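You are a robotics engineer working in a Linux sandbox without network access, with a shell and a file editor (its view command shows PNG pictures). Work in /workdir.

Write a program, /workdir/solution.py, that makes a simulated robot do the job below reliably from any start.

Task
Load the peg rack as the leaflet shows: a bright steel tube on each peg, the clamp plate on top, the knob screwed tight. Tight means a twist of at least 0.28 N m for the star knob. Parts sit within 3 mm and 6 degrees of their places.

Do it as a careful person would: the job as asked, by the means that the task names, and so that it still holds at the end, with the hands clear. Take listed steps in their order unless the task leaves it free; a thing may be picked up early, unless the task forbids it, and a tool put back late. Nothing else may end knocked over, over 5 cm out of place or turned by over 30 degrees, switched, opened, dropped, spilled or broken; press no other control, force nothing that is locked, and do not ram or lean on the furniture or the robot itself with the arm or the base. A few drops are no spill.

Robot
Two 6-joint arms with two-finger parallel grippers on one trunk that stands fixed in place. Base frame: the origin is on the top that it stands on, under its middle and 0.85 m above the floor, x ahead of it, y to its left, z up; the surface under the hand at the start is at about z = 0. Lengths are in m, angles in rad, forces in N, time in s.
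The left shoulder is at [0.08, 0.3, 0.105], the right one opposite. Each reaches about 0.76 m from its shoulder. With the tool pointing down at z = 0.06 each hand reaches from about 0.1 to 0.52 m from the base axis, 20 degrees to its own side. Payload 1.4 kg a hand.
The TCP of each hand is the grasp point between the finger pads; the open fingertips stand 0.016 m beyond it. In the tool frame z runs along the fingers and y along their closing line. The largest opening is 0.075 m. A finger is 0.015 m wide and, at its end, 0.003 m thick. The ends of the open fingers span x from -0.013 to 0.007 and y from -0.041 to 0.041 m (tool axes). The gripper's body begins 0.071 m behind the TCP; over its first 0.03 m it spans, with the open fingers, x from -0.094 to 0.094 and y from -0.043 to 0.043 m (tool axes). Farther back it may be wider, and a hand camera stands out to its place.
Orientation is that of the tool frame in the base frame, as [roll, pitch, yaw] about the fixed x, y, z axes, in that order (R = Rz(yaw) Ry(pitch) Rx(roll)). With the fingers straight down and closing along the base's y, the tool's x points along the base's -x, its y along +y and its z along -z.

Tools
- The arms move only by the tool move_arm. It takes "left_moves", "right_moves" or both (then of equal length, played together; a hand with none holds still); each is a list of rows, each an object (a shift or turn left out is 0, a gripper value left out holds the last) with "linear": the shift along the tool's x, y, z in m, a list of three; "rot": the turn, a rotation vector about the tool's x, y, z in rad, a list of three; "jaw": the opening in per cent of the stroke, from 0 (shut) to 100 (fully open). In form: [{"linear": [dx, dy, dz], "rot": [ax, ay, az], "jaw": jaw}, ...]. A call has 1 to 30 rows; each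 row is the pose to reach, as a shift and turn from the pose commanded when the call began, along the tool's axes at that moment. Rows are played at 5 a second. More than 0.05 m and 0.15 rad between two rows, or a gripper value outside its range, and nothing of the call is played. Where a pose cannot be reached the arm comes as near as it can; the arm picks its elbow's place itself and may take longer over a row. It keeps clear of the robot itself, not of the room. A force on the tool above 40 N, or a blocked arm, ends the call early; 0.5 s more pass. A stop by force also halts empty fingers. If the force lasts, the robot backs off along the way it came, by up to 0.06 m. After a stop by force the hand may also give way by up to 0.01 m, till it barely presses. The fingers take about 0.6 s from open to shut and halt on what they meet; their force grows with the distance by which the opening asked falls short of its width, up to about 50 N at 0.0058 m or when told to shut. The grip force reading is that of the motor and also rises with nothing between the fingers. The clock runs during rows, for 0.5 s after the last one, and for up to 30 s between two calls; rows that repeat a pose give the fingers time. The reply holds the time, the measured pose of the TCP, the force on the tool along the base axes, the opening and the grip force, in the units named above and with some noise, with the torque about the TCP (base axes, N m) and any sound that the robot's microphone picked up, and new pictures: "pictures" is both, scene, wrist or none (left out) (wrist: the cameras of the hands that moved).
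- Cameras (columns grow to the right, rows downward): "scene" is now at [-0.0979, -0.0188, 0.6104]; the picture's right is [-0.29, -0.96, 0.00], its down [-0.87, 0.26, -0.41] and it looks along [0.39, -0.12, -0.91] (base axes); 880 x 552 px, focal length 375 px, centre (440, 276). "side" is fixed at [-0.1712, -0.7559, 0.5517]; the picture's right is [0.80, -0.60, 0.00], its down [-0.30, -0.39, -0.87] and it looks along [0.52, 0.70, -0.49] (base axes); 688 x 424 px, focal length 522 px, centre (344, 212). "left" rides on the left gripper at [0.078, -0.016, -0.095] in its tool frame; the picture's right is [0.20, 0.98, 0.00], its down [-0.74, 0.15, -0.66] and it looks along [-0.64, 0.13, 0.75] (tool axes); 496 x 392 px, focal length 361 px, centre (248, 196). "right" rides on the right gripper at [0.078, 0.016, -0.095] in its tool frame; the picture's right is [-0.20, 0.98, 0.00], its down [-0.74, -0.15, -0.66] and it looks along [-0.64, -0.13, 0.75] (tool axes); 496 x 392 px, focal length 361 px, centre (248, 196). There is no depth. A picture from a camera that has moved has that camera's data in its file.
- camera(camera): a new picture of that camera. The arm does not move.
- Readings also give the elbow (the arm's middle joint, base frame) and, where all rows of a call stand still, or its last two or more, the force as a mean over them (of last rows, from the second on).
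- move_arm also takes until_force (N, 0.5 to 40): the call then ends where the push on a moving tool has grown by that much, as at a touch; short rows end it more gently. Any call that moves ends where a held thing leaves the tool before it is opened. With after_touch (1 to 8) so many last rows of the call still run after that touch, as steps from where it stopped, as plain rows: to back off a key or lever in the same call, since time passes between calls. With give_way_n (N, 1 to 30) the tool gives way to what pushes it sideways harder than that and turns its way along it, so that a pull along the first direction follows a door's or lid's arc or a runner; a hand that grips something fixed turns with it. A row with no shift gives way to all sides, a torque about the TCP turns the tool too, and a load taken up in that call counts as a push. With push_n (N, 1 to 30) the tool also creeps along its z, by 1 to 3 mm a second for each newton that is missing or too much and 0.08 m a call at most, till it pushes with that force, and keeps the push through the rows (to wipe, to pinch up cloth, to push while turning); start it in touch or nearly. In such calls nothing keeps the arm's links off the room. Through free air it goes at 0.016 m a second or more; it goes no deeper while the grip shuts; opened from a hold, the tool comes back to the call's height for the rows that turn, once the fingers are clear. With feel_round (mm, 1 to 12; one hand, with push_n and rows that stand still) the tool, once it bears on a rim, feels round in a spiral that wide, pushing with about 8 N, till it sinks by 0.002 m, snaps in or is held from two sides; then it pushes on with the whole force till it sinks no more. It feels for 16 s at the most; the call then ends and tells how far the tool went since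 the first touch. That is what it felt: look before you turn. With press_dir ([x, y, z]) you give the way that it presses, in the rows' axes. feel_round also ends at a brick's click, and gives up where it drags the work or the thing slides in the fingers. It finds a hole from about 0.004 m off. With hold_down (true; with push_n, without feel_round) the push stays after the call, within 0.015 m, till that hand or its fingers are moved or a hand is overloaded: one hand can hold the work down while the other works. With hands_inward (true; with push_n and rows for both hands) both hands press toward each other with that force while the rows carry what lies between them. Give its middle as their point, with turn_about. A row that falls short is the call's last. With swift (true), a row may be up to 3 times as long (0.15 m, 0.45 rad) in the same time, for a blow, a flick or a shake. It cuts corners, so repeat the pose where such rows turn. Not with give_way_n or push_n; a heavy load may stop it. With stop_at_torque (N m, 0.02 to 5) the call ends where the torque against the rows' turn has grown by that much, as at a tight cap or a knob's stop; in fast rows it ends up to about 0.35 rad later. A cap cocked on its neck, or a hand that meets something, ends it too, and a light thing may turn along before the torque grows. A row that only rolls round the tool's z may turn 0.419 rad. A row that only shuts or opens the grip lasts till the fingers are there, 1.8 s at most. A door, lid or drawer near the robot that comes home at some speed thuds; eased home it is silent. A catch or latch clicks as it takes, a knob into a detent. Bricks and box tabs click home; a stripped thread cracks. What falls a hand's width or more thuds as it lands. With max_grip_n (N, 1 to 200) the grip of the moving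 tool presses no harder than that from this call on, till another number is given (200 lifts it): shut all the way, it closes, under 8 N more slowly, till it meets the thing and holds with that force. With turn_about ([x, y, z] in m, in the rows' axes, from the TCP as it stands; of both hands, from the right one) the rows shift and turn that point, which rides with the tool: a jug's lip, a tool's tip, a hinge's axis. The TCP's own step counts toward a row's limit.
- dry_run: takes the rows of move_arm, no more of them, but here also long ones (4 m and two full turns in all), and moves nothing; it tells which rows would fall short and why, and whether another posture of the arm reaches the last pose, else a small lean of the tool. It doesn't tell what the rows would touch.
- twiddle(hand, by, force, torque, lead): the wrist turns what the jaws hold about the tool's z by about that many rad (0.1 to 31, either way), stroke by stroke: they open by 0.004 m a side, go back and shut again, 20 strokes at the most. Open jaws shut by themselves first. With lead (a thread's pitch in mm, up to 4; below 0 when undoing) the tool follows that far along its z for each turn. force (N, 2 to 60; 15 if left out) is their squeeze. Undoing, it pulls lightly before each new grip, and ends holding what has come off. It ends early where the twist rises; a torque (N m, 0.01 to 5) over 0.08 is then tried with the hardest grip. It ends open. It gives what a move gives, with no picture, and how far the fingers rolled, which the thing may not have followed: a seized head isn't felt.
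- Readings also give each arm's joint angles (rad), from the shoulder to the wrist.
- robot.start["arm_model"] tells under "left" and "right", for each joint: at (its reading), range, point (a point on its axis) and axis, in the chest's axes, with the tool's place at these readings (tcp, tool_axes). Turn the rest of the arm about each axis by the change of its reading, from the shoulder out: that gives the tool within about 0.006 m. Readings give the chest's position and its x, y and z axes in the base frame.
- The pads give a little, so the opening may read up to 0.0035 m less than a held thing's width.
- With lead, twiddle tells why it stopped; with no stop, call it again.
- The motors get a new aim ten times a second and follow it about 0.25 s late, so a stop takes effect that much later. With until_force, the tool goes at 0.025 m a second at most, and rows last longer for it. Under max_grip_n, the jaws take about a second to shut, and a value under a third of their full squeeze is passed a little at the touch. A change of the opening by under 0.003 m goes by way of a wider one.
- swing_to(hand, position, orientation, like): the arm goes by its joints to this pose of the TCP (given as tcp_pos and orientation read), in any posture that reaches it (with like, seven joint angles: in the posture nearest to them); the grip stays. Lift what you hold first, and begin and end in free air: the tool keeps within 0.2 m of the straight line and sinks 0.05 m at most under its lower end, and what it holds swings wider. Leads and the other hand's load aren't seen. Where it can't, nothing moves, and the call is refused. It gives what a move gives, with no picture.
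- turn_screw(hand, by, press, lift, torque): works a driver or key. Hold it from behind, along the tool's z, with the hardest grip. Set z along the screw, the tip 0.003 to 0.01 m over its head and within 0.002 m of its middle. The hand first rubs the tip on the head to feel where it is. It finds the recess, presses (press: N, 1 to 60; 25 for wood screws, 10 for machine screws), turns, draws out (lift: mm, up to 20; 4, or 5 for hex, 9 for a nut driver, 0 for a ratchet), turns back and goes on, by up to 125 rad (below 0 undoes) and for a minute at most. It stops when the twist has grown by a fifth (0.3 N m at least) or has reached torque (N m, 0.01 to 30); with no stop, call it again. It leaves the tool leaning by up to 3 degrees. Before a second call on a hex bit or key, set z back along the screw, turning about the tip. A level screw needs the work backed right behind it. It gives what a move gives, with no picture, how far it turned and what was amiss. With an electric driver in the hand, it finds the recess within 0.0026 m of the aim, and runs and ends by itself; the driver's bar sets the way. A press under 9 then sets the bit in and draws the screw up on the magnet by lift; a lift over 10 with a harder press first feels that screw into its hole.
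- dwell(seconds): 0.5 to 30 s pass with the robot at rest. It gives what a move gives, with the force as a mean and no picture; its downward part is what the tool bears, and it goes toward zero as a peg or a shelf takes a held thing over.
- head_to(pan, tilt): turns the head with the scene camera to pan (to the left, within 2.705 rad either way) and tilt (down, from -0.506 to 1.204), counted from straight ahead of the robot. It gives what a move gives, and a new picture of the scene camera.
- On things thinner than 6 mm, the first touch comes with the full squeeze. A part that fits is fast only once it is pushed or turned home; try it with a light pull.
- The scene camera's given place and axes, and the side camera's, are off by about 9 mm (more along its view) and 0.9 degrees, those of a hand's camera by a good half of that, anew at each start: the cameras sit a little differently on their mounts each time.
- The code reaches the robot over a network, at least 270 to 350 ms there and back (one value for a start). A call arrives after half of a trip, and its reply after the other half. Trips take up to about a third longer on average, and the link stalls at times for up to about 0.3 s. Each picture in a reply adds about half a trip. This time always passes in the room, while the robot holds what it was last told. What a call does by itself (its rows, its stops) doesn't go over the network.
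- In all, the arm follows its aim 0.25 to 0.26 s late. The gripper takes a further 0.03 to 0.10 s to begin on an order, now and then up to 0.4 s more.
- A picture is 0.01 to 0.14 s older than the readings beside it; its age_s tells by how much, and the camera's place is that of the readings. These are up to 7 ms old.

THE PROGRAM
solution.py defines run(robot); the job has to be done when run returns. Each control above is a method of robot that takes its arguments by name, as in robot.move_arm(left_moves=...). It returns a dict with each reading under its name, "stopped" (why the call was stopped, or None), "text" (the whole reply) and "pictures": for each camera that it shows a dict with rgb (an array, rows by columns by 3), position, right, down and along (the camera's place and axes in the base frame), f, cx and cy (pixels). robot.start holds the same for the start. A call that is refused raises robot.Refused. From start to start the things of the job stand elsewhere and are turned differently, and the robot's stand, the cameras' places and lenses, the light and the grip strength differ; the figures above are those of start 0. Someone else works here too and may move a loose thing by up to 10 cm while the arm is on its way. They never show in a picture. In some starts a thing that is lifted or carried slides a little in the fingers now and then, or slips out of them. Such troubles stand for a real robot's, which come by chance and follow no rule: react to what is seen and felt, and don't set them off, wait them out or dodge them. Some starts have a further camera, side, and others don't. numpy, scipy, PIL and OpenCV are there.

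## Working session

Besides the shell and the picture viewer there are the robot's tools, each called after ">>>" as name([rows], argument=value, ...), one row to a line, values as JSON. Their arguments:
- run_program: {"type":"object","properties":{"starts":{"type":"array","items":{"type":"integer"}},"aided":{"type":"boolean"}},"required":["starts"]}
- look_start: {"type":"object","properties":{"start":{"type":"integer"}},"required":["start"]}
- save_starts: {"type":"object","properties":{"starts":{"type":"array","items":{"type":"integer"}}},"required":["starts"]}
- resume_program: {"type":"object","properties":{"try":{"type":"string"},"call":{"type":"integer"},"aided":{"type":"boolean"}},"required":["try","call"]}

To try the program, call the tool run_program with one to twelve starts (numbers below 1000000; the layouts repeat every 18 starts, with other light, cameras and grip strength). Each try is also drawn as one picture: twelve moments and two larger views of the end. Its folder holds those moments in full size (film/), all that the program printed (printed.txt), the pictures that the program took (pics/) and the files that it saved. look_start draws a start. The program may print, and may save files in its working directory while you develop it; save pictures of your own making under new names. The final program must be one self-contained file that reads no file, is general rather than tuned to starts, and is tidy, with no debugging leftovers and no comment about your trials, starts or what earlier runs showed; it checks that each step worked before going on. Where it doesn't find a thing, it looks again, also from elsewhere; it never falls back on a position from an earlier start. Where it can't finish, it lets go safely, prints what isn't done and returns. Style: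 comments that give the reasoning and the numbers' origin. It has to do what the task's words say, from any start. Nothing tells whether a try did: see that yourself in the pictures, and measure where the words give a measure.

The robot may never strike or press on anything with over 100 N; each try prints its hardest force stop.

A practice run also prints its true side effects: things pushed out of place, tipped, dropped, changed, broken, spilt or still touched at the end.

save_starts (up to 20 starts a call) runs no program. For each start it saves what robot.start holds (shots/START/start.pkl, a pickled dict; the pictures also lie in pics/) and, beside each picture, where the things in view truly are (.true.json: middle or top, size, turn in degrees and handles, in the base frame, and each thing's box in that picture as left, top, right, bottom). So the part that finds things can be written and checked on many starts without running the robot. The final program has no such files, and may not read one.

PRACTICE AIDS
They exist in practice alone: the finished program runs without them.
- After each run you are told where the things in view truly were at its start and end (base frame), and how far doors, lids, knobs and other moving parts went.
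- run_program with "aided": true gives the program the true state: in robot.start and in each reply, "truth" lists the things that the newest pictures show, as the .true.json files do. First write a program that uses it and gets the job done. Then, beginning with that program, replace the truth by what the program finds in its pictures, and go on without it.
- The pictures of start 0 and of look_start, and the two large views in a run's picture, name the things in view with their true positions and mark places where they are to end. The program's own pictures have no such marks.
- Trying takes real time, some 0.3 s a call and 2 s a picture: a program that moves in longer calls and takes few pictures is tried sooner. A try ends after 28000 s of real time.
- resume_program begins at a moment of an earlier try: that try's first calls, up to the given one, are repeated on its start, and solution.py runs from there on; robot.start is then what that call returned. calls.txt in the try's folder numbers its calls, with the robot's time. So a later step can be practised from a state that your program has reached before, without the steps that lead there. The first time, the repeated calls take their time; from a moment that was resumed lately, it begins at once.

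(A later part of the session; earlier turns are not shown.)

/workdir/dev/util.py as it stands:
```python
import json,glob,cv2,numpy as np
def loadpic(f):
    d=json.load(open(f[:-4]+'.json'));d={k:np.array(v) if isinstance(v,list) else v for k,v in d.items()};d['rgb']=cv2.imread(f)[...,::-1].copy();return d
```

```bash
cd /workdir; cat src/g_job.py
```

```text
# ------------------------------------------------------------------------------------ the job

PLATE_FOOT = DISC_TOP + TUBE.height - 0.010   # the plugs under its pads reach 10 mm into the tubes
KNOB_FOOT = PLATE_FOOT + PLATE.height
LEAD_IN = 0.007   # the knob slides this far over the stud before its thread begins
PITCH = 0.0015
# Twists in N m, over what the wrist reads while the knob runs free. Once the knob is down they
# grow by TWIST_RATE for each radian. The task asks for 0.28, and from 0.7 on the loose rack turns.
TWIST_ENOUGH, TWIST_AIM, TWIST_RATE = 0.40, 0.52, 1.6
PATIENCE = 8   # setbacks after which the job is given up


class Job:
    def __init__(self, robot):
        self.robot, self.bench = robot, Bench()
        self.arms = [Arm(robot, "left"), Arm(robot, "right")]
        self.head_mount, self.rigour = np.eye(4), 1.0
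        self.twists, self.tight = [], False

    # Looking over the bench

    def travel(self, arm, goal, gap=None, look=False):
        arm.offset, arm.refuge = np.zeros(6), None
        path = route(self.bench, arm, goal, max(gap or 0, arm.gap))
        arm.move(path, gap, rest=2 if look else 0, look=look)

    def park(self, *arms):
        for arm in arms:
            if abs(arm.q - PARK).max() > 0.1:
                self.travel(arm, PARK)

    def make_way(self, arm):
        self.park(*(other for other in self.arms if other is not arm))

    def begin(self):
        """Raises both hands straight out of whatever they hang over, folds the arms back, and
        finds the kit."""
        for arm in self.arms:
            raised = arm.q - [0, 0.35, 0, 0.2, 0, 0]
            arm.move(np.r_[np.linspace(arm.q, raised, 7), np.linspace(raised, PARK, 16)], STROKE, look=True)
            arm.find_mount(View(arm.reply["pictures"][arm.hand]))   # against the plain ceiling
            arm.take_over()
        pan = self.robot.start["head pan, tilt"][0]
        for turned in (0, -0.4, 0.4, -0.8, 0.8):
            mount = self.bench.find_kit(self.head_view(pan + turned))
            if mount is not None:
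                self.head_mount = mount
                return
        raise Setback("the rack was not found")

    def head_view(self, pan):
        view = View(self.robot.head_to(pan=float(pan), tilt=1.05)["pictures"]["scene"])
        view.pose = view.pose @ self.head_mount
        for arm in self.arms:
            arm.mask(view)
        return view

    def survey(self):
        """Looks where the loose parts and everything else stand now. Returns the picture."""
        bench = self.bench
        self.park(*self.arms)
        view = self.head_view(np.arctan2(bench.rack.place[Y], bench.rack.place[X] + 0.15))
        robot = ~view.free
        bench.follow_rack(view)
        bench.update(bench.look_over(view, self.rigour))
        log('survey',[(t.kind.name[:2]+'L'*(not t.standing)+'!'*t.sure,t.place.round(3),round(getattr(t,'score',1),2)) for t in bench.loose])  #D
        shot('survey',view,[t.shape for t in bench.loose],[inv(view.pose)@t.T for t in bench.loose])  #D
        bench.map_clutter(view, robot)
        return view

    def scan(self, kind, overview):
        """Searches with the hand cameras for a part that the head does not see, beginning where
        the head's view is blocked."""
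        bench = self.bench
        places = np.mgrid[0.1:0.47:0.04, -0.46:0.47:0.04, 0:1].reshape(3, -1).T + [0, bench.rack.place[Y], 0.02]
        places = places[within_reach(places) & (clearances(bench, places[:, None], np.zeros(1)).min(1) > 0)]
        places = places[np.argsort(overview.shows(overview.project(places)), kind="stable")]
        while len(places) and not any(thing.kind is kind for thing in bench.loose):
            arm = min(self.arms, key=lambda arm: norm(arm.foot[:3, 3] - places[0]))
            q, places = viewpoint(bench, arm, places[0]), places[1:]
            if q is not None:
                self.calibrate(arm)
                self.travel(arm, q, STROKE, look=True)
                view = arm.view()
                near = norm(places - view.pose[:3, 3], axis=1) < 0.4
                places = places[~(near & view.shows(view.project(places)))]
                found = [thing for thing in bench.look_over(view, self.rigour) if thing.kind is kind]
                log('scan',arm.hand,len(places),[(t.place.round(3),round(t.score,2)) for t in found])  #D
                shot('scan',view,[t.shape for t in found],[inv(view.pose)@t.T for t in found])  #D
                bench.loose += [Thing(kind, thing.T, sure=True) for thing in found]

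    # Looking at the rack with a hand camera

    def sight(self, arm, part=None):
        """Fits the rack and what is on it to the arm's last picture, which calibrates the arm.

        It also measures the load in the hand, or how high the given mounted part sits. Returns
        whether all that is seen.
        """
        view, things = arm.view(), [thing for thing in [self.bench.rack] + self.bench.mounted if thing is not part]
        if arm.load and not arm.measure_load(view):
            shot('load',view,arm.load.kind.shapes[:1],[inv(arm.mount())@arm.load.T])  #D
            return False
        shapes = [thing.kind.shapes[0] for thing in things + [part or arm.load] if thing]
        prior = spread([1] * 6, 0.0005, 0.0005, 0.004, 0.01, 0.01, 0.3)

        def poses(x):
            back = inv(view.pose @ nudge(x))
            extra = [back @ part.moved(x[6:])] if part else [inv(arm.mount()) @ arm.load.T] if arm.load else []
            return [back @ thing.T for thing in things] + extra

        def fit(search):
            start = np.zeros(12)
            if search:
                slid, _ = view.slide(view.edges(shapes[:len(things)], poses(start)), 75, 3)
                start[3:5] = slid[1] / view.focal, -slid[0] / view.focal
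            if part:
                guesses = [np.r_[start[:8], z, 0, 0, spin] for z, spin in product(np.arange(-4, 13, 2) * MM, part.kind.spins)]
                start = max(guesses, key=lambda x: view.slide(view.edges(shapes[-1:], poses(x)[-1:]), 2, 2)[1] - 3 * abs(x[8]))
            prior[:6, :6] = arm.prior(arm.camera)
            x, covariance, borne, seen = view.fit(shapes, poses, prior, start, (8, 6, 4, 3, 2, 1.5, 1, 1))
            log('sight',arm.hand,'x',(x[:12 if part else 6]*1000).round(1),'n',borne.astype(int),(borne/np.maximum(seen,1)).round(2))  #D
            P=part or arm.load; shot('sight',view,shapes,poses(x),(arm.mount(),arm.gap,arm.q,things,P and P.kind.name,P and (P.T if part else arm.grasp.T),not part))  #D
            rack_share = borne[:len(things)].sum() / max(seen[:len(things)].sum(), 60)
            return x, covariance, rack_share, borne[-1] / max(seen[-1], 10)

        x, covariance, rack_share, part_share = fit(search=len(arm.viewpoints) < 3)
        if rack_share < 0.55:   # the rack may have been pushed
            arm.doubt = arm.doubt + UNCALIBRATED / 4
            x, covariance, rack_share, part_share = fit(search=True)
        if rack_share < 0.5:
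            return False
        arm.learn(arm.camera, x[:6], covariance[:6, :6])
        if part and part_share > 0.45:
            part.T = part.moved(x[6:])
        return not part or part_share > 0.45

    def view_rack(self, arm, part=None):
        """Looks at the rack from a new side. Returns whether it is seen, with the part on it."""
        q = viewpoint(self.bench, arm, self.bench.rack.place + [0, 0, 0.06 if self.bench.mounted else 0.03])
        if q is None:
            raise Setback(f"the {arm.hand} hand cannot get a view of the rack")
        self.travel(arm, q, STROKE, look=True)
        if self.sight(arm, part):
            arm.viewpoints.append(q)
            return True
        arm.failures.append(q)
        return False

    def calibrate(self, arm):
        """Three views of the rack from unlike postures tell the arm's errors apart."""
        self.make_way(arm)
        while len(arm.viewpoints) < 3:
            if not self.view_rack(arm):
                raise Setback(f"the {arm.hand} camera does not make out the rack")

    def confirm(self, arm, part):
        """Checks, if need be from other sides, that a mounted part is there. Returns how far over
        its place it sits."""
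        place = part.T
        if not (self.sight(arm, part) or any(self.view_rack(arm, part) for _ in range(2))):
            self.bench.mounted.remove(part)
            raise Setback(f"the {part.kind.name} is not seen on the rack")
        log('seated',((part.T-place)[:3,3]*1000).round(1))  #D
        excess, part.T = part.place[Z] - place[Z, 3], place
        return excess

    # Taking a part

    def find_again(self, arm, thing):
        """Measures the thing, and what stands round it, in the hand camera's picture."""
        bench, view, stood = self.bench, arm.view(), thing.standing
        for other in [bench.rack] + bench.mounted:
            view.hide(view.silhouette(other, 1))
        near = [other for other in bench.loose if norm(other.place - thing.place) < 0.08]
        thing.sure = False
        for other in sorted(near, key=lambda other: norm(other.place - view.pose[:3, 3])):
            if other is thing or view.shows(view.project(other.place[None]))[0]:
                # 36 pixels are about half a tube's width.
                candidates = bench.spot(view, other.kind, other.kind.rests, [other.place], 36, 2)
                seen = bench.pick_out(view, candidates, 1, 2, 0.6)
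                log('again',other is thing,[(round(s.score,2),((s.place-other.place)*1000).round(1),s.T[:3,2].round(2)) for s in seen])  #D
                if other is thing: shot('again',view,[s.shape for s in seen],[inv(view.pose)@s.T for s in seen],(arm.mount(),arm.gap,arm.q,thing,bench.board))  #D
                if seen and seen[0].score > 0.4:
                    other.T, other.sure = seen[0].T, True
        if not thing.sure:
            bench.blanks.append(thing)
            raise Setback(f"the {thing.kind.name} is not where it was seen")
        if thing.standing != stood:
            raise Setback(f"the {thing.kind.name} does not rest as it seemed to")

    def approach(self, plan):
        """Brings the open fingers round the plan's part. Returns the plan as it was adapted."""
        bench, arm, thing, kind = self.bench, plan.arm, plan.thing, plan.thing.kind
        self.travel(arm, plan.over_part, kind.width + 0.012, look=True)
        for looks in range(6):
            self.find_again(arm, thing)
            plan = best_plan(bench, [arm], [thing], [plan.slot], arm.q)
            if plan is None:
                raise Setback(f"the {kind.name} cannot be gripped as it lies")
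            tool = plan.frame @ plan.grip
            way = change(arm.tool(), tool @ shift(z=-CLOSE))
            log('replan',plan.info,(way*1000).round())  #D
            if norm(way[:3]) > 0.035 or norm(way[3:]) > 0.25:
                self.travel(arm, plan.over_part, look=True)
                continue
            # The fingers open as wide as keeps them clearest of both the part and its neighbours.
            gaps = kind.width + np.array([0.008, 0.012, 0.018, 0.026])
            gap = gaps[np.argmin([posture_cost(bench, arm, tool @ shift(z=[0, -0.02]), gap)[0] for gap in gaps])]
            last = looks > 0 and norm(way[:3]) < 0.005
            arm.settle(tool @ shift(z=-CLOSE), tool[:3, Z], 0.0012, 3, gap=gap, look=not last)
            if last:
                arm.refuge = tool @ shift(z=-APPROACH)
                arm.move(arm.line(tool, 0.006))
                log('at',gap,(change(tool,arm.tool())*1000).round(1))  #D
                if norm(change(tool, arm.tool())[:3]) > 0.007:
                    raise Setback(f"the fingers are held up on their way round the {kind.name}")
                return plan
        raise Setback(f"the {kind.name} does not stay where it is")

    def take(self, plan):
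        """Picks the plan's part up. Returns the plan as it was adapted."""
        plan = self.approach(plan)
        arm, thing, kind = plan.arm, plan.thing, plan.thing.kind
        arm.move(gap=0, rest=2)
        log('grip',arm.gap,arm.reply[arm.hand+'_gripper_force'])  #D
        if not arm.grips(kind):
            thing.sure = False
            raise Setback(f"the fingers missed the {kind.name}")
        # Shutting has centred the part and squared it to the fingers; it keeps its spin.
        held = inv(arm.tool()) @ plan.frame
        axis = held[:3, Z] * [1, 0, 1]
        held = nudge(np.r_[0, -held[Y, 3], 0, np.cross(held[:3, Z], axis / norm(axis))]) @ held
        held[Y, 3] = 0
        if kind is PLATE or (kind is KNOB and thing.standing):
            held = held @ inv(plan.frame) @ thing.T
        self.bench.loose.remove(thing)
        arm.load, arm.grasp, arm.source = Thing(kind, held), Thing(kind, held), arm.tool()
        arm.refuge = shift(z=LIFT) @ arm.source
        arm.move(arm.line(arm.refuge, 0.012), rest=0)
        if not arm.grips(kind):
            raise Setback(f"the {kind.name} slipped out")
        return plan

    # Putting it down

    def put(self, plan):
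        """Carries the held part to the slot and lowers it there, with a few newtons at the end."""
        arm, slot, part = plan.arm, plan.slot, plan.arm.load

        def tool_at(height):
            now = inv(slot.T) @ arm.tool() @ part.T
            spin, step = np.arctan2(now[Y, X] - now[X, Y], now[X, X] + now[Y, Y]), 2 * np.pi / slot.spins
            if slot.spins < len(SPINS):
                spin = np.round(spin / step) * step
            return shift(z=height) @ slot.T @ turn(Z, spin) @ inv(part.T)

        def height():
            return (arm.tool() @ part.T)[Z, 3] - slot.T[Z, 3]

        def look():
            if not self.sight(arm):
                raise Setback(f"the {arm.hand} camera does not make out both rack and {part.kind.name}")

        # Over the rack the part comes in above the tops of the tubes.
        self.travel(arm, arm.above(plan.over_slot, 0.035 * slot.on_rack), look=slot.on_rack)
        # If it catches, it is tried again a little to either side, first along the camera's view,
        # which is what the pictures tell least well.
        for aside in np.array([(0, 0), (0, 0), (1.5, 0), (-1.5, 0), (0, 1.5), (0, -1.5), (3, 0), (-3, 0)]) * MM:
            if slot.on_rack:
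                look()
                arm.settle(tool_at(slot.entry + 0.005), PLUMB, 0.002, 2, look=True)
                look()
            top, arm.refuge = tool_at(slot.entry + (0.004 if slot.on_rack else 0.01)), tool_at(slot.hover)
            top[:2, 3] += top[:2, :2] @ aside
            arm.settle(top, PLUMB, 0.0007 if slot.on_rack else 0.003)
            log('over',((arm.tool()-top)[:3,3]*1000).round(1))  #D
            for depth in (slot.entry - 0.012, -0.004) if slot.entry > 0.015 else (-0.004,):
                arm.move(arm.line(shift(z=depth + slot.T[Z, 3] - (top @ part.T)[Z, 3]) @ top, 0.004))
                log('down',round(depth,3),round(height(),4),((arm.tool()-top)[:3,3]*1000).round(1),arm.reply[arm.hand+'_ft_force'])  #D
                if height() > depth + 0.008:
                    break
            if not arm.grips(part.kind):
                raise Setback(f"the {part.kind.name} slipped out")
            if height() < part.kind.seated or not slot.on_rack:
                return
            self.withdraw(arm)
        raise Setback(f"the {part.kind.name} does not go on")

    def release(self, arm):
        """Lets the part go and rises from it."""
        arm.move(gap=arm.load.kind.width + 0.008, rest=3)
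        arm.load = None
        self.withdraw(arm)

    def open_slots(self):
        """Where the part may go that the leaflet asks for next."""
        bench, rack = self.bench, self.bench.rack.T
        if bench.missing(TUBE):
            entry = PEG_TOP - DISC_TOP
            seats = [Thing(TUBE, rack @ shift(*peg * MM, DISC_TOP + TUBE.height / 2)) for peg in PEGS]
            return [Slot(TUBE, seat.T, entry, entry + 0.012, tilt=0.7) for seat in seats if not among(seat, bench.mounted)]
        if bench.missing(PLATE):
            entry = STUD_TOP - PLATE_FOOT - 0.008
            return [Slot(PLATE, rack @ shift(z=PLATE_FOOT + PLATE.height / 2), entry, entry + 0.012, spins=6)]
        return [Slot(KNOB, rack @ shift(z=STUD_TOP - LEAD_IN + KNOB.height / 2), LEAD_IN, LEAD_IN + 0.008, tilt=0.1)]

    def round(self):
        """Looks over the bench and brings one part to the rack, or nearer to it."""
        bench = self.bench
        overview = self.survey()
        if not bench.missing(KNOB):
            return self.screw(self.back_to_knob())
        kind = self.open_slots()[0].kind
        self.scan(kind, overview)
        things = [thing for thing in bench.loose if thing.kind is kind]
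        if not things:
            bench.blanks, self.rigour = [], 0.7
            raise Setback(f"no {kind.name} was found")
        plan = choose(bench, self.arms, things, self.open_slots())
        while len(plan.arm.viewpoints) < 3:
            self.calibrate(plan.arm)
            plan = choose(bench, self.arms, things, self.open_slots())
        arm, slot = plan.arm, plan.slot
        log('PLAN',kind.name,arm.hand,plan.thing.place.round(3),plan.thing.T[:3,2].round(1),'->',slot.on_rack,slot.T[:3,3].round(3),slot.T[:3,2].round(1),plan.info,plan.over_part.round(2),plan.over_slot.round(2))  #D
        self.make_way(arm)
        self.put(self.take(plan))
        if not slot.on_rack:
            bench.loose.append(Thing(kind, slot.T, sure=True))
            return self.release(arm)
        bench.mounted.append(Thing(kind, slot.T))
        arm.source = None
        if kind is KNOB:
            return self.screw(arm)
        self.release(arm)
        if self.confirm(arm, bench.mounted[-1]) > 0.005:
            raise Setback(f"the {kind.name} sits too high")

    # Screwing the knob down

    def about_stud(self, angle, sink=0.0):
        """The motion that turns something clockwise about the stud and lowers it."""
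        rack = self.bench.rack.T
        return rack @ shift(z=-sink) @ turn(Z, -angle) @ inv(rack)

    def stroke(self, arm):
        """Turns the gripped knob as far as the wrist can. Returns whether it has come tight.

        The robot's own stop on torque is set off by the joints' friction, so the turn is made in
        steps, each so short that it could not take the twist past TWIST_AIM.
        """
        def excess(reading):
            return max(reading - min(np.median(self.twists), 0.25), 0)

        start, angle, strained = arm.tool(arm.aim), 0.0, 0.0
        while True:
            # After a new grip the twist is soon back where it was, so the last few steps count.
            step = (TWIST_AIM - min(max(map(excess, self.twists[-4:]), default=0), TWIST_ENOUGH)) / TWIST_RATE
            angle += step
            goal = self.about_stud(angle, PITCH * angle / (2 * np.pi)) @ start
            if np.isnan(arm.solve(goal)).any():
                return False
            arm.refuge = shift(z=0.03) @ goal
            arm.move([arm.solve(goal)])
            self.twists.append(-arm.tool()[:3, Z] @ arm.reply[arm.hand + "_ft_torque"])
            twist = excess(self.twists[-1])
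            if twist > .1: st(arm,'twist %.2f'%twist)  #D
            if twist > TWIST_ENOUGH:
                return True
            strained = strained + step if twist > 0.15 else 0
            if strained > 1:
                raise Setback("the rack turns with the knob")

    def regrip(self, arm, seat):
        """Turns the open hand back round the knob as far as the wrist goes, and grips it anew.

        The fingers are long enough to hold it at any height of its way down, so the hand always
        grips a little over its final seat.
        """
        arm.load = None
        arm.move(gap=KNOB.width + 0.016, rest=3)
        across = arm.tool()[:2, Y]
        grip = shift(*seat[:3, 3]) @ turn(Z, np.arctan2(-across[X], across[Y])) @ shift(z=0.003) @ grips(KNOB)[0]
        way_back = arm.solve(self.about_stud(-0.12 * np.arange(40)) @ grip, 0.04)
        able = np.isfinite(way_back[:, 0])
        if not able[:4].any():
            raise Setback(f"the {arm.hand} hand cannot turn round the star knob")
        first = able.argmax()
        arm.move(way_back[first:][np.logical_and.accumulate(able[first:])], rest=0)
        arm.refuge = shift(z=0.03) @ arm.tool(arm.aim)
        arm.settle(arm.tool(arm.aim), PLUMB, 0.0015, 2)
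        arm.move(gap=0, rest=2)
        if not arm.grips(KNOB):
            raise Setback("the fingers missed the star knob")
        arm.load, arm.source = Thing(KNOB, inv(arm.tool()) @ seat), None

    def screw(self, arm):
        """Screws the knob down stroke by stroke. The hand holds it or is round it to begin with."""
        knob = self.bench.mounted[-1]
        knob.T = self.bench.rack.T @ shift(z=KNOB_FOOT + KNOB.height / 2)
        for _ in range(30):   # its six turns take about ten
            if arm.load and self.stroke(arm):
                break
            self.regrip(arm, knob.T)
        else:
            raise Setback("the star knob does not come tight")
        self.release(arm)
        if self.confirm(arm, knob) > 0.004:
            raise Setback("the star knob binds before it is down")
        self.tight = True

    def back_to_knob(self):
        """Checks that the knob still sits on the stud, and brings a hand round it. Returns its arm."""
        slot = self.open_slots()[0]
        arm = min(self.arms, key=lambda arm: slot.options(self.bench, arm)[0].min())
        self.calibrate(arm)
        self.view_rack(arm)
        self.confirm(arm, self.bench.mounted[-1])
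        cost, q = self.open_slots()[0].options(self.bench, arm)
        if np.isinf(cost.min()):
            raise Setback("no hand can turn the star knob")
        over = q.reshape(-1, 6)[cost.argmin()]
        self.travel(arm, arm.above(over, 0.02), KNOB.width + 0.016, look=True)
        if not self.sight(arm):
            raise Setback(f"the {arm.hand} camera does not make out the rack")
        arm.refuge = arm.tool(arm.aim)
        arm.move(arm.line(shift(z=-slot.hover) @ arm.tool(over)))
        return arm

    # When something has gone wrong

    def withdraw(self, arm):
        """Draws a hand back from close work."""
        refuge, arm.refuge = arm.refuge, None
        if refuge is not None:
            if np.isfinite(arm.solve(refuge)).all():
                arm.move(arm.line(refuge), rest=2, look=True)
            else:
                self.rise(arm, refuge[Z, 3])

    def rise(self, arm, height):
        """Raises the tool to this height, if it is lower."""
        rise = height - arm.tool(arm.aim)[Z, 3]
        if rise > 0:
            arm.move([arm.above(arm.aim, rise * share) for share in np.linspace(0, 1, 7)[1:]], rest=2, look=True)

    def recover(self, arm):
        """Leaves the hand empty and over all parts. A part goes back to where it was taken from."""
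        if arm.load and arm.source is not None:
            source = Thing(arm.load.kind, arm.source @ arm.load.T)
            if arm.grips(source.kind):
                self.withdraw(arm)
                self.travel(arm, arm.line(arm.source, start=shift(z=LIFT) @ arm.source)[0])
                arm.move(arm.line(arm.source, 0.004))
                arm.refuge = arm.source @ shift(z=-APPROACH)
            self.bench.loose.append(source)
        arm.load = None
        arm.move(gap=max(arm.gap, TUBE.width) + 0.008, rest=4)
        self.withdraw(arm)
        self.rise(arm, 0.1)


def run(robot):
    job = Job(robot)

    def attempt(step, *arguments):
        try:
            step(*arguments)
            return True
        except (Setback, robot.Refused) as setback:
            print("Setback:", setback)
            log('SETBACK',setback)  #D
            return False

    setbacks = 0 if attempt(job.begin) else PATIENCE
    for _ in range(60):
        if job.tight or setbacks >= PATIENCE:
            break
        if not attempt(job.round):
            setbacks += 1
            for arm in job.arms:
                if abs(arm.q - PARK).max() > 0.1:
                    if arm.load is None or arm.grips(arm.load.kind):   # a slip is no fault of the posture
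                        arm.failures.append(arm.aim)
                    any(attempt(job.recover, arm) for _ in range(3))
    for arm in job.arms:
        attempt(job.park, arm)
    left = [f"{job.bench.missing(kind)} {kind.name}" for kind in (TUBE, PLATE, KNOB) if job.bench.missing(kind)]
    if job.tight:
        print("The rack is loaded and the knob is tight.")
    else:
        print("Not done: the knob is not tight." + (" Not on the rack: " + ", ".join(left) if left else ""))
```

```bash
cd /workdir; cat dev/C dev/L dev/S dev/build.sh; ls dev; ls runs | tail -14; nproc; free -g | head -2; cat dev/dbg* 2>/dev/null | head -80
```

```text
#!/bin/bash
# context before each setback: C rundir [lines] [cols]
cd /workdir; grep -v -E "route| at |mount|^[0-9 ]+ (rack|seated|survey|load)" runs/$1/log.txt | sed 's/  */ /g; s/ 0\. 0\. 0\. 0\. 0\. 0\. \]/]/; s/array//g; s/\[ /[/g' | cut -c1-${3:-190} | awk -v k=${2:-3} '/PLAN/{p=$0;n=0;next} /SETBACK/{if(p)print p; p=""; for(i=(n>k?n-k:0);i<n;i++)print "  " b[i]; print "  " $0; n=0; next}{b[n++]=$0}'
#!/bin/bash
# L rundir [first plan number]
grep -v -E 'survey|route| pre | at |mount' runs/$1/log.txt | cut -c1-${3:-260} | sed 's/  */ /g; s/ 0\. 0\. 0\. 0\. 0\. 0\. \]/]/' | awk -v k=${2:-0} '/PLAN/{n++} n>=k'
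#!/bin/bash
# summary of setbacks and plans for run dirs
for d in "$@"; do echo "== $d $(tail -1 runs/$d/printed.txt | cut -c1-80) $(grep cpu runs/$d/log.txt | tail -1)"; grep -E "SETBACK|Traceback|REPLY.*heard" runs/$d/log.txt | cut -c1-150; done
#!/bin/bash
# build.sh [True|False|final] [experiment.py]
cd /workdir
if [ "$1" = final ]; then cat src/[a-z]_*.py | grep -v '  #D$' > solution.py
else (cat src/[a-z]_*.py $2 dev/dbg.py; echo "USE_TRUTH = ${1:-False}") > solution.py; fi
python3 -m py_compile solution.py && wc -l solution.py
C
L
S
base0.py
build.sh
cal1.py
cal2.py
cal3.py
cal4.py
cal5.py
crops.py
dbg.py
err1.py
err2.py
err3.py
err4.pkl
err4.py
err5.py
ex1.py
ex2.py
ex3.py
ex4.py
ex5.py
ex6.py
kin.py
knobdata.pkl
mock.py
mont.py
rel.py
selfc.py
summ.py
t1.py
t10.py
t11.py
t12.py
t13.py
t14.py
t15.py
t16.py
t17.py
t18.py
t2.py
t3.py
t4.py
t5.py
t6.py
t7.py
t8.py
t9.py
tr.py
tubedata.pkl
util.py
vis0.py
023_start5
023_start8
024_start18
024_start19
024_start20
024_start21
024_start22
024_start25
024_start27
024_start28
024_start29
024_start31
024_start32
024_start34
2
               total        used        free      shared  buff/cache   available
Mem:               3           0           3           0           0           3


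import pickle, time, traceback
np.set_printoptions(precision=3, suppress=True, linewidth=200, legacy='1.25')
AIDED = False
_S = dict(n=0, t=0, truth=None, calls=0, shots=[])
def log(*a):
    with open('log.txt', 'a') as f: print(f"{_S['calls']:3d} {_S['t']:5.0f}", *a, file=f)
def shot(name, view, shapes, poses, extra=None):
    k = 2; im = cv2.resize(np.clip(view.image[..., ::-1], 0, 255).astype(np.uint8), None, fx=k, fy=k, interpolation=cv2.INTER_CUBIC)
    if shapes:
        free = view.free; view.free = np.ones_like(free) if name != 'sight' else free
        e = view.edges(shapes, poses); view.free = free
        if len(e.cues):
            off, w = view.match(e, 1)
            for p, g in zip(e.pixels, (w > .2) & (abs(off) < 1)): cv2.circle(im, tuple(((p + .5) * k - .5).round().astype(int).tolist()), 1, (0, 255, 255) if g else (0, 0, 255), -1)
    cv2.imwrite(f"d{_S['calls']:03d}_{name}.jpg", im, [1, 88])
    def plain(o):
        if isinstance(o, Thing): return (o.kind.name, o.T)
        if isinstance(o, (list, tuple)): return [plain(i) for i in o]
        return o
    _S['shots'].append(dict(name=name, call=_S['calls'], pic=_S['pic'], pose=view.pose, poses=poses, extra=plain(extra), truth=_S['truth']))
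def st(arm, tag):
    r = arm.reply; T = arm.tool()
    log(tag, 'tcp', (T[:3, 3] * 1000).round(1), 'q5', round(arm.q[5], 3), 'c-q', ((arm.command - arm.q) * 1000).round(), 'F', r[arm.hand + '_ft_force'], 'M', r[arm.hand + '_ft_torque'], 'gap', arm.gap,
        [(t['centre'][2], t['yaw']) for t in r.get('truth') or [] if t['name'] in ('star knob', 'clamp plate')] if r.get('pictures') else '', r['stopped'])
if 'TIGHT' not in globals(): TIGHT = lambda *a: 0
class _Proxy:
    def __init__(s, robot): s.r = robot; s.start = robot.start; s.Refused = robot.Refused; s.trail = []
    def __getattr__(s, name):
        def call(**kw):
            r = getattr(s.r, name)(**kw); _S['calls'] += 1; _S['t'] = r.get('time_s', _S['t'])
            if r.get('pictures'): _S['truth'] = r.get('truth'); _S['pic'] = list(r['pictures'].values())[0]
            if name == 'head_to': _S['shots'].append(dict(name='head', call=_S['calls'], pic=_S['pic'], truth=_S['truth']))
            s.trail.append((name, kw, {k: v for k, v in r.items() if k != 'pictures'}))
            heard = [l for l in r['text'].split('\n') if any(w in l.lower() for w in ('sound', 'heard', 'thud', 'short', 'microphone'))]
            if r.get('stopped') or heard: log('REPLY', name, r.get('stopped'), heard)
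            return r
        return call
_run = run
def run(robot):
    global AIDED
    AIDED = bool(robot.start.get('truth')) and USE_TRUTH
    p = _Proxy(robot); t = time.process_time()
    try: _run(p)
    except Exception: log(traceback.format_exc()); print(traceback.format_exc()[-400:])
    finally:
        log('cpu', round(time.process_time() - t))
        pickle.dump(_S['shots'], open('shots.pkl', 'wb')); pickle.dump(p.trail, open('trail.pkl', 'wb'))
```

```bash
cd /workdir; for s in 25 27 28; do echo "== $s"; grep -E "SETBACK|PLAN" runs/024_start$s/log.txt | cut -c1-150; done
```

```text
== 25
 10    69 PLAN tube right [0.092 0.095 0.03 ] [-0.  0.  1.] -> True [0.174 0.048 0.052] [0. 0. 1.] (0.27, 0.25, 0.0, 0) [1.4  0.46 1.33 1.31 0.07 1.7 
 68   240 SETBACK the tube does not go on
 80   316 PLAN tube left [0.1   0.088 0.03 ] [-0.  0.  1.] -> True [0.174 0.048 0.052] [0. 0. 1.] (0.27, 0.25, 0.0, 0) [-1.31 -0.09  1.96  1.17  0.01 
 97   372 PLAN tube left [ 0.099 -0.103  0.03 ] [0. 0. 1.] -> True [ 0.217 -0.027  0.052] [0. 0. 1.] (0.29, 0.25, 0.0, 0) [-1.39  0.54  1.17  1.33  0.
118   458 PLAN tube left [0.258 0.317 0.042] [-0.  0.  1.] -> True [0.217 0.073 0.052] [0. 0. 1.] (0.31, 0.25, 0.0, 0) [ 0.31 -0.29  2.11  1.26 -0.   
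137   544 PLAN tube left [0.294 0.38  0.03 ] [0. 0. 1.] -> True [0.261 0.048 0.052] [0. 0. 1.] (0.47, 0.36, 0.02, 18) [ 0.18  0.35  1.62  1.41 -0.11  
156   628 PLAN tube left [0.102 0.158 0.017] [1.  0.2 0. ] -> False [0.217 0.183 0.028] [0.9 0.5 0. ] (5.1, 0.6, 0.39, 90) [-1.64 -0.48  2.36  1.16  0
159   671 SETBACK the tube is not where it was seen
164   686 PLAN tube left [0.346 0.162 0.015] [1. 0. 0.] -> False [0.217 0.183 0.028] [0.5 0.9 0. ] (5.44, 0.74, 0.39, -90) [-0.4   0.3   1.68  1.09  0
177   756 PLAN tube left [0.217 0.183 0.028] [0.5 0.9 0. ] -> False [0.217 0.163 0.042] [0. 0. 1.] (3.07, 1.16, 0.15, -50) [ 0.18  0.17  2.18  1.22  0
193   832 PLAN tube right [0.217 0.163 0.042] [0. 0. 1.] -> True [ 0.174 -0.002  0.052] [0. 0. 1.] (0.49, 0.34, 0.09, 18) [ 1.48  0.71  0.98  1.32  0.
211   916 PLAN tube right [ 0.479 -0.137  0.015] [ 1.  -0.1  0. ] -> False [ 0.097 -0.077  0.03 ] [0. 0. 1.] (21.94, 19.8, 0.18, 50) [0.54 0.19 1.98 0
213   950 SETBACK the tube is not where it was seen
223  1026 SETBACK no hand can bring the tube to the rack
226  1049 PLAN tube left [ 0.497 -0.069  0.016] [-0.6  0.8  0. ] -> False [0.337 0.103 0.03 ] [0. 0. 1.] (28.57, 26.55, 0.19, 50) [-0.66  0.53  1.49  
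228  1090 SETBACK the tube is not where it was seen
230  1092 SETBACK the left arm was stopped: stopped in row 2 (left hand): the force on the tool passed its limit at 40 N (the readings are from after 
235  1109 SETBACK no hand can bring the tube to the rack
236  1141 SETBACK no hand can bring the tube to the rack
237  1169 PLAN tube left [ 0.11  -0.001  0.015] [-0.2  1.   0. ] -> False [0.217 0.183 0.028] [0.5 0.9 0. ] (6.75, 1.62, 0.42, -90) [-1.54  0.31  1.63
239  1205 SETBACK the tube is not where it was seen
== 27
 12    73 PLAN tube right [ 0.398 -0.388  0.03 ] [-0. -0.  1.] -> True [ 0.327 -0.403  0.052] [0. 0. 1.] (0.27, 0.25, 0.0, 0) [-0.15  0.35  1.5   1.29
 29   129 PLAN tube right [ 0.413 -0.207  0.03 ] [ 0. -0.  1.] -> True [ 0.328 -0.453  0.052] [0. 0. 1.] (0.29, 0.25, 0.0, 0) [0.16 0.42 1.42 1.31 0.0
 48   209 PLAN tube right [ 0.228 -0.074  0.03 ] [ 0. -0.  1.] -> True [ 0.285 -0.478  0.052] [0. 0. 1.] (0.3, 0.25, 0.0, 0) [0.8  0.03 1.89 1.23 0.02
 66   288 PLAN tube right [ 0.147 -0.182  0.03 ] [ 0. -0.  1.] -> True [ 0.284 -0.378  0.052] [0. 0. 1.] (0.33, 0.25, 0.0, 0) [ 1.24 -0.4   2.23  1.32
 88   369 PLAN tube right [ 0.182 -0.273  0.03 ] [-0. -0.  1.] -> True [ 0.241 -0.403  0.052] [0. 0. 1.] (0.58, 0.51, 0.02, 18) [-0.3  -0.21  2.21  1.
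107   449 PLAN tube right [ 0.58  -0.358  0.016] [-0.9  0.4  0. ] -> False [ 0.284 -0.288  0.042] [0. 0. 1.] (25.14, 23.42, 0.19, 50) [-0.01  0.38  1.
109   488 SETBACK the tube is not where it was seen
115   532 PLAN tube right [ 0.231 -0.781  0.016] [-0.2  1.   0. ] -> False [ 0.244 -0.168  0.028] [-0.9  0.5  0. ] (5.87, 1.05, 0.63, 70) [-1.24  0.7 
116   550 SETBACK the tube is not where it was seen
122   596 SETBACK no hand can bring the tube to the rack
126   617 PLAN tube right [ 0.568 -0.547  0.017] [-0.5  0.9  0. ] -> False [ 0.284 -0.288  0.042] [0. 0. 1.] (31.48, 29.53, 0.21, 50) [-0.31  0.63  1.
128   656 SETBACK the tube is not where it was seen
133   673 SETBACK no hand can bring the tube to the rack
134   700 SETBACK no hand can bring the tube to the rack
135   727 SETBACK no hand can bring the tube to the rack
136   752 SETBACK no hand can bring the tube to the rack
== 28
 11    72 PLAN tube right [ 0.285 -0.561  0.042] [-0. -0.  1.] -> True [ 0.277 -0.476  0.052] [0. 0. 1.] (0.27, 0.25, 0.0, 0) [-0.97  0.25  1.59  1.35
 31   129 PLAN tube right [ 0.218 -0.089  0.03 ] [-0.  0.  1.] -> True [ 0.277 -0.376  0.052] [0. 0. 1.] (0.29, 0.25, 0.0, 0) [ 0.75  0.06  1.87  1.27
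 47   201 PLAN tube right [ 0.166 -0.139  0.033] [-0. -0.  1.] -> True [ 0.234 -0.451  0.052] [0. 0. 1.] (0.31, 0.25, 0.0, 0) [ 0.72 -0.34  2.19  1.34
 68   286 PLAN tube right [ 0.419 -0.187  0.029] [0. 0. 1.] -> True [ 0.32  -0.401  0.052] [0. 0. 1.] (0.32, 0.25, 0.0, 0) [ 0.41  0.38  1.47  1.34  0
 88   370 PLAN tube right [ 0.333 -0.289  0.042] [ 0. -0.  1.] -> True [ 0.32  -0.451  0.052] [0. 0. 1.] (0.41, 0.25, 0.14, 0) [-0.07  0.16  1.7   1.3
 89   388 SETBACK the tube is not where it was seen
 92   398 PLAN tube right [ 0.322 -0.133  0.042] [-0.  0.  1.] -> True [ 0.32  -0.451  0.052] [0. 0. 1.] (0.76, 0.29, 0.39, -18) [ 0.46  0.14  1.72  1
 94   430 SETBACK the tube is not where it was seen
 97   441 PLAN tube right [ 0.399 -0.14   0.015] [ 1.  -0.1 -0. ] -> False [ 0.277 -0.266  0.028] [-0.5  0.9  0. ] (7.06, 1.15, 0.83, -90) [ 0.37  0.6
 98   477 SETBACK the tube is not where it was seen
102   490 PLAN tube right [ 0.473 -0.097  0.016] [ 0.7  0.7 -0. ] -> False [ 0.277 -0.206  0.028] [0.5 0.9 0. ] (7.56, 1.51, 0.91, -110) [ 0.41  0.53 
118   565 PLAN tube right [ 0.277 -0.206  0.028] [0.5 0.9 0. ] -> False [ 0.317 -0.566  0.042] [0. 0. 1.] (3.85, 1.35, 0.24, -50) [-0.51 -0.4   2.64  
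135   647 PLAN tube right [ 0.317 -0.566  0.042] [0. 0. 1.] -> True [ 0.234 -0.401  0.052] [0. 0. 1.] (0.99, 0.4, 0.54, 18) [-1.09  0.27  1.65  1.21 -
156   736 PLAN tube right [ 0.52  -0.416  0.016] [-0.9  0.5 -0. ] -> False [ 0.277 -0.286  0.042] [0. 0. 1.] (22.51, 19.68, 0.26, 50) [-0.16  0.26  1.
158   772 SETBACK the tube is not where it was seen
163   787 PLAN tube right [ 0.169 -0.316  0.015] [-0.  1. -0.] -> False [ 0.277 -0.266  0.028] [-0.5  0.9  0. ] (9.14, 2.74, 0.85, -90) [ 0.16 -0.38  
165   822 SETBACK the tube is not where it was seen
170   838 PLAN tube right [ 0.519 -0.529  0.016] [-1.   0.2  0. ] -> False [ 0.277 -0.266  0.028] [-0.5  0.9  0. ] (17.47, 10.41, 1.05, 70) [-0.56  0.
172   874 SETBACK the tube is not where it was seen
176   888 PLAN tube right [ 0.412 -0.402  0.017] [ 0.6  0.8 -0. ] -> False [ 0.277 -0.206  0.028] [0.5 0.9 0. ] (9.62, 2.21, 1.34, -90) [-0.13  0.31  
177   924 SETBACK the tube is not where it was seen
181   938 SETBACK no hand can bring the tube to the rack
```

```bash
cd /workdir; ls runs/024_start27 | head -80 | tr '\n' ' '; echo; grep survey runs/024_start27/log.txt | sed 's/array//g; s/  */ /g' | cut -c1-260 | tail -9; cat dev/mont.py dev/t2.py
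```

```text
calls.txt d006_survey.jpg d008_sight.jpg d010_sight.jpg d012_sight.jpg d014_again.jpg d015_again.jpg d020_sight.jpg d022_sight.jpg d027_sight.jpg d029_survey.jpg d030_again.jpg d031_again.jpg d036_sight.jpg d038_sight.jpg d045_sight.jpg d048_survey.jpg d050_again.jpg d051_again.jpg d056_sight.jpg d058_sight.jpg d063_sight.jpg d066_survey.jpg d068_again.jpg d070_again.jpg d075_sight.jpg d077_sight.jpg d085_sight.jpg d088_survey.jpg d090_again.jpg d091_again.jpg d096_sight.jpg d098_sight.jpg d104_sight.jpg d107_survey.jpg d109_again.jpg d113_survey.jpg d115_scan.jpg d116_again.jpg d120_survey.jpg d122_scan.jpg d126_survey.jpg d128_again.jpg d133_survey.jpg d134_survey.jpg d135_survey.jpg d136_survey.jpg film film.png log.txt pics printed.txt shots.pkl solution.py trail.pkl 
 88 369 survey [('stL', ([ 0.3 , -0.772, 0.021]), 0.93), ('cl', ([ 0.178, -0.601, 0.019]), 0.63), ('tu', ([ 0.182, -0.273, 0.03 ]), 0.83), ('tuL', ([ 0.577, -0.357, 0.016]), 0.61)]
107 449 survey [('stL', ([ 0.3 , -0.772, 0.021]), 0.92), ('cl', ([ 0.178, -0.601, 0.02 ]), 0.62), ('tuL', ([ 0.58 , -0.358, 0.016]), 0.61)]
113 502 survey [('stL', ([ 0.301, -0.779, 0.019]), 0.88), ('cl', ([ 0.178, -0.601, 0.02 ]), 0.62)]
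120 563 survey [('stL!', ([ 0.3 , -0.781, 0.02 ]), 0.88), ('cl', ([ 0.178, -0.601, 0.02 ]), 0.63)]
126 617 survey [('stL!', ([ 0.3 , -0.781, 0.02 ]), 0.88), ('tuL!', ([ 0.271, -0.782, 0.016]), 1), ('cl', ([ 0.178, -0.601, 0.02 ]), 0.64), ('tuL', ([ 0.568, -0.547, 0.017]), 0.32)]
133 673 survey [('stL!', ([ 0.3 , -0.781, 0.02 ]), 0.88), ('tuL!', ([ 0.271, -0.782, 0.016]), 1), ('cl', ([ 0.178, -0.601, 0.02 ]), 0.61)]
134 700 survey [('stL!', ([ 0.3 , -0.781, 0.02 ]), 0.88), ('tuL!', ([ 0.271, -0.782, 0.016]), 1), ('cl', ([ 0.178, -0.601, 0.02 ]), 0.62)]
135 727 survey [('stL!', ([ 0.3 , -0.781, 0.02 ]), 0.88), ('tuL!', ([ 0.271, -0.782, 0.016]), 1), ('cl', ([ 0.178, -0.601, 0.02 ]), 0.62)]
136 752 survey [('stL!', ([ 0.3 , -0.781, 0.02 ]), 0.88), ('tuL!', ([ 0.271, -0.782, 0.016]), 1), ('cl', ([ 0.178, -0.601, 0.019]), 0.61)]
import sys,cv2,numpy as np
def mont(files,out,cols=2,scale=1.0):
    ims=[cv2.imread(f) if isinstance(f,str) else f for f in files]
    ims=[cv2.resize(i,None,fx=scale,fy=scale,interpolation=cv2.INTER_CUBIC if scale>1 else cv2.INTER_AREA) for i in ims]
    h=max(i.shape[0] for i in ims);w=max(i.shape[1] for i in ims)
    rows=(len(ims)+cols-1)//cols
    M=np.zeros((rows*h,cols*w,3),np.uint8)
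    for k,i in enumerate(ims):
        M[k//cols*h:k//cols*h+i.shape[0],k%cols*w:k%cols*w+i.shape[1]]=i
    cv2.imwrite(out,M)
if __name__=='__main__':
    mont(sys.argv[4:],sys.argv[1],int(sys.argv[2]),float(sys.argv[3]))
import sys,json,time,glob,pickle
sys.path.insert(0,'/workdir/dev')
from util import loadpic
from mont import mont
exec(''.join(open(f).read() for f in sorted(glob.glob('/workdir/src/[a-g]_*.py'))))
log=lambda *a:0
EXTRA=0;Arm.find_mount=lambda *a:0
np.set_printoptions(precision=3,suppress=True,linewidth=170)
RK=[(.275,-.03),(.275,-.13),(.225,-.13),(.275,-.03),(.275,-.08),(.275,-.03),(.275,.17),(.225,.02),(.275,-.03),(.275,-.43),(.275,-.43),(.275,-.03),(.275,-.13),(.275,-.13),(.225,.07),(.275,-.08),(.275,-.03),(.275,-.03)]
def draw(v,items,k=2,free=None):
    im=np.clip(v.image[...,::-1],0,255).astype(np.uint8)
    if free is not None: im[~free]=im[~free]*[1,.8,.6]
    im=cv2.resize(im,None,fx=k,fy=k,interpolation=cv2.INTER_CUBIC)
    for sh,T,c in items:
        for p in v.edges([sh],[inv(v.pose)@T],clip=False).pixels: cv2.circle(im,tuple(((p+.5)*k-.5).round().astype(int).tolist()),1 if k>2 else 0,c,-1)
    return im
class R: pass
def truth(s):
    return [x for x in json.load(open(f'/workdir/shots/{s}/pics/000_scene.true.json'))['things'] if x['name'] in('bright tube','clamp plate','star knob')]
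def test(s):
    r=R();r.start=pickle.load(open(f'/workdir/shots/{s}/start.pkl','rb'));j=Job(r)
    v=View(r.start['pictures']['scene']);b=j.bench;t=time.time();N=b.find_kit(v)
    if N is None: print(s,'no kit');return
    v.pose=v.pose@N;off=np.r_[b.rack.place[:2]-RK[s%18],0];TT=truth(s)
    v.hide(v.silhouette(b.rack,1))
    for a in j.arms:a.mask(v)
    free=v.free.copy()
    out=f'{s}';items=[];hit=[]
    wanted=lambda G:within_reach(G)&(abs(G[:,0]-b.rack.place[0])<.28)&(abs(G[:,1]-b.rack.place[1])<.6)
    F=b.look_over(v);last=v.free
    for kind,name,n in((KNOB,'star knob',1),(PLATE,'clamp plate',1),(TUBE,'bright tube',8)):
        K=[f for f in F if f.kind is kind];out+=' |'
        for th in K:
            d,k=min([(norm(th.place-off-x['centre']),k) for k,x in enumerate(TT) if x['name']==name]+[(1,0)])
            ok=d<.018 and (20<TT[k]['tilt']<160)!=th.standing
            if ok: hit.append(k)
            if not(ok and th.standing and d<.008): out+=f' {"" if th.standing else "L"}{th.score*100:.0f}'+((f'[{d*1000:.0f}]' if d>.008 else '') if ok else 'X')+('(%.0f-%.0f)'%th.sh if hasattr(th,'sh') else '')
            items.append((th.shape,th.T,(0,255,255) if ok else (0,0,255)))
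    v.free=free
    miss=[x['name'][:2]+('L' if 20<x['tilt']<160 else '') for k,x in enumerate(TT) if k not in hit and v.shows(v.project(np.array([x['centre']])+off))[0]]
    print(out,'MISS %s'%miss if miss else '',f'{time.time()-t:.0f}s',flush=True);cv2.imwrite(f'/workdir/v/s{s}.png',draw(v,items,free=last))
if __name__=='__main__':
  for s in map(int,sys.argv[1:]): test(s)
```

```bash
cd /workdir; rm -f v/m.png; python3 dev/mont.py v/m.png 2 0.55 runs/024_start27/d107_survey.jpg runs/024_start28/d156_survey.jpg runs/024_start25/d211_survey.jpg runs/024_start29/$(ls runs/024_start29 | grep survey | tail -1)
```

```text
(no output)
```

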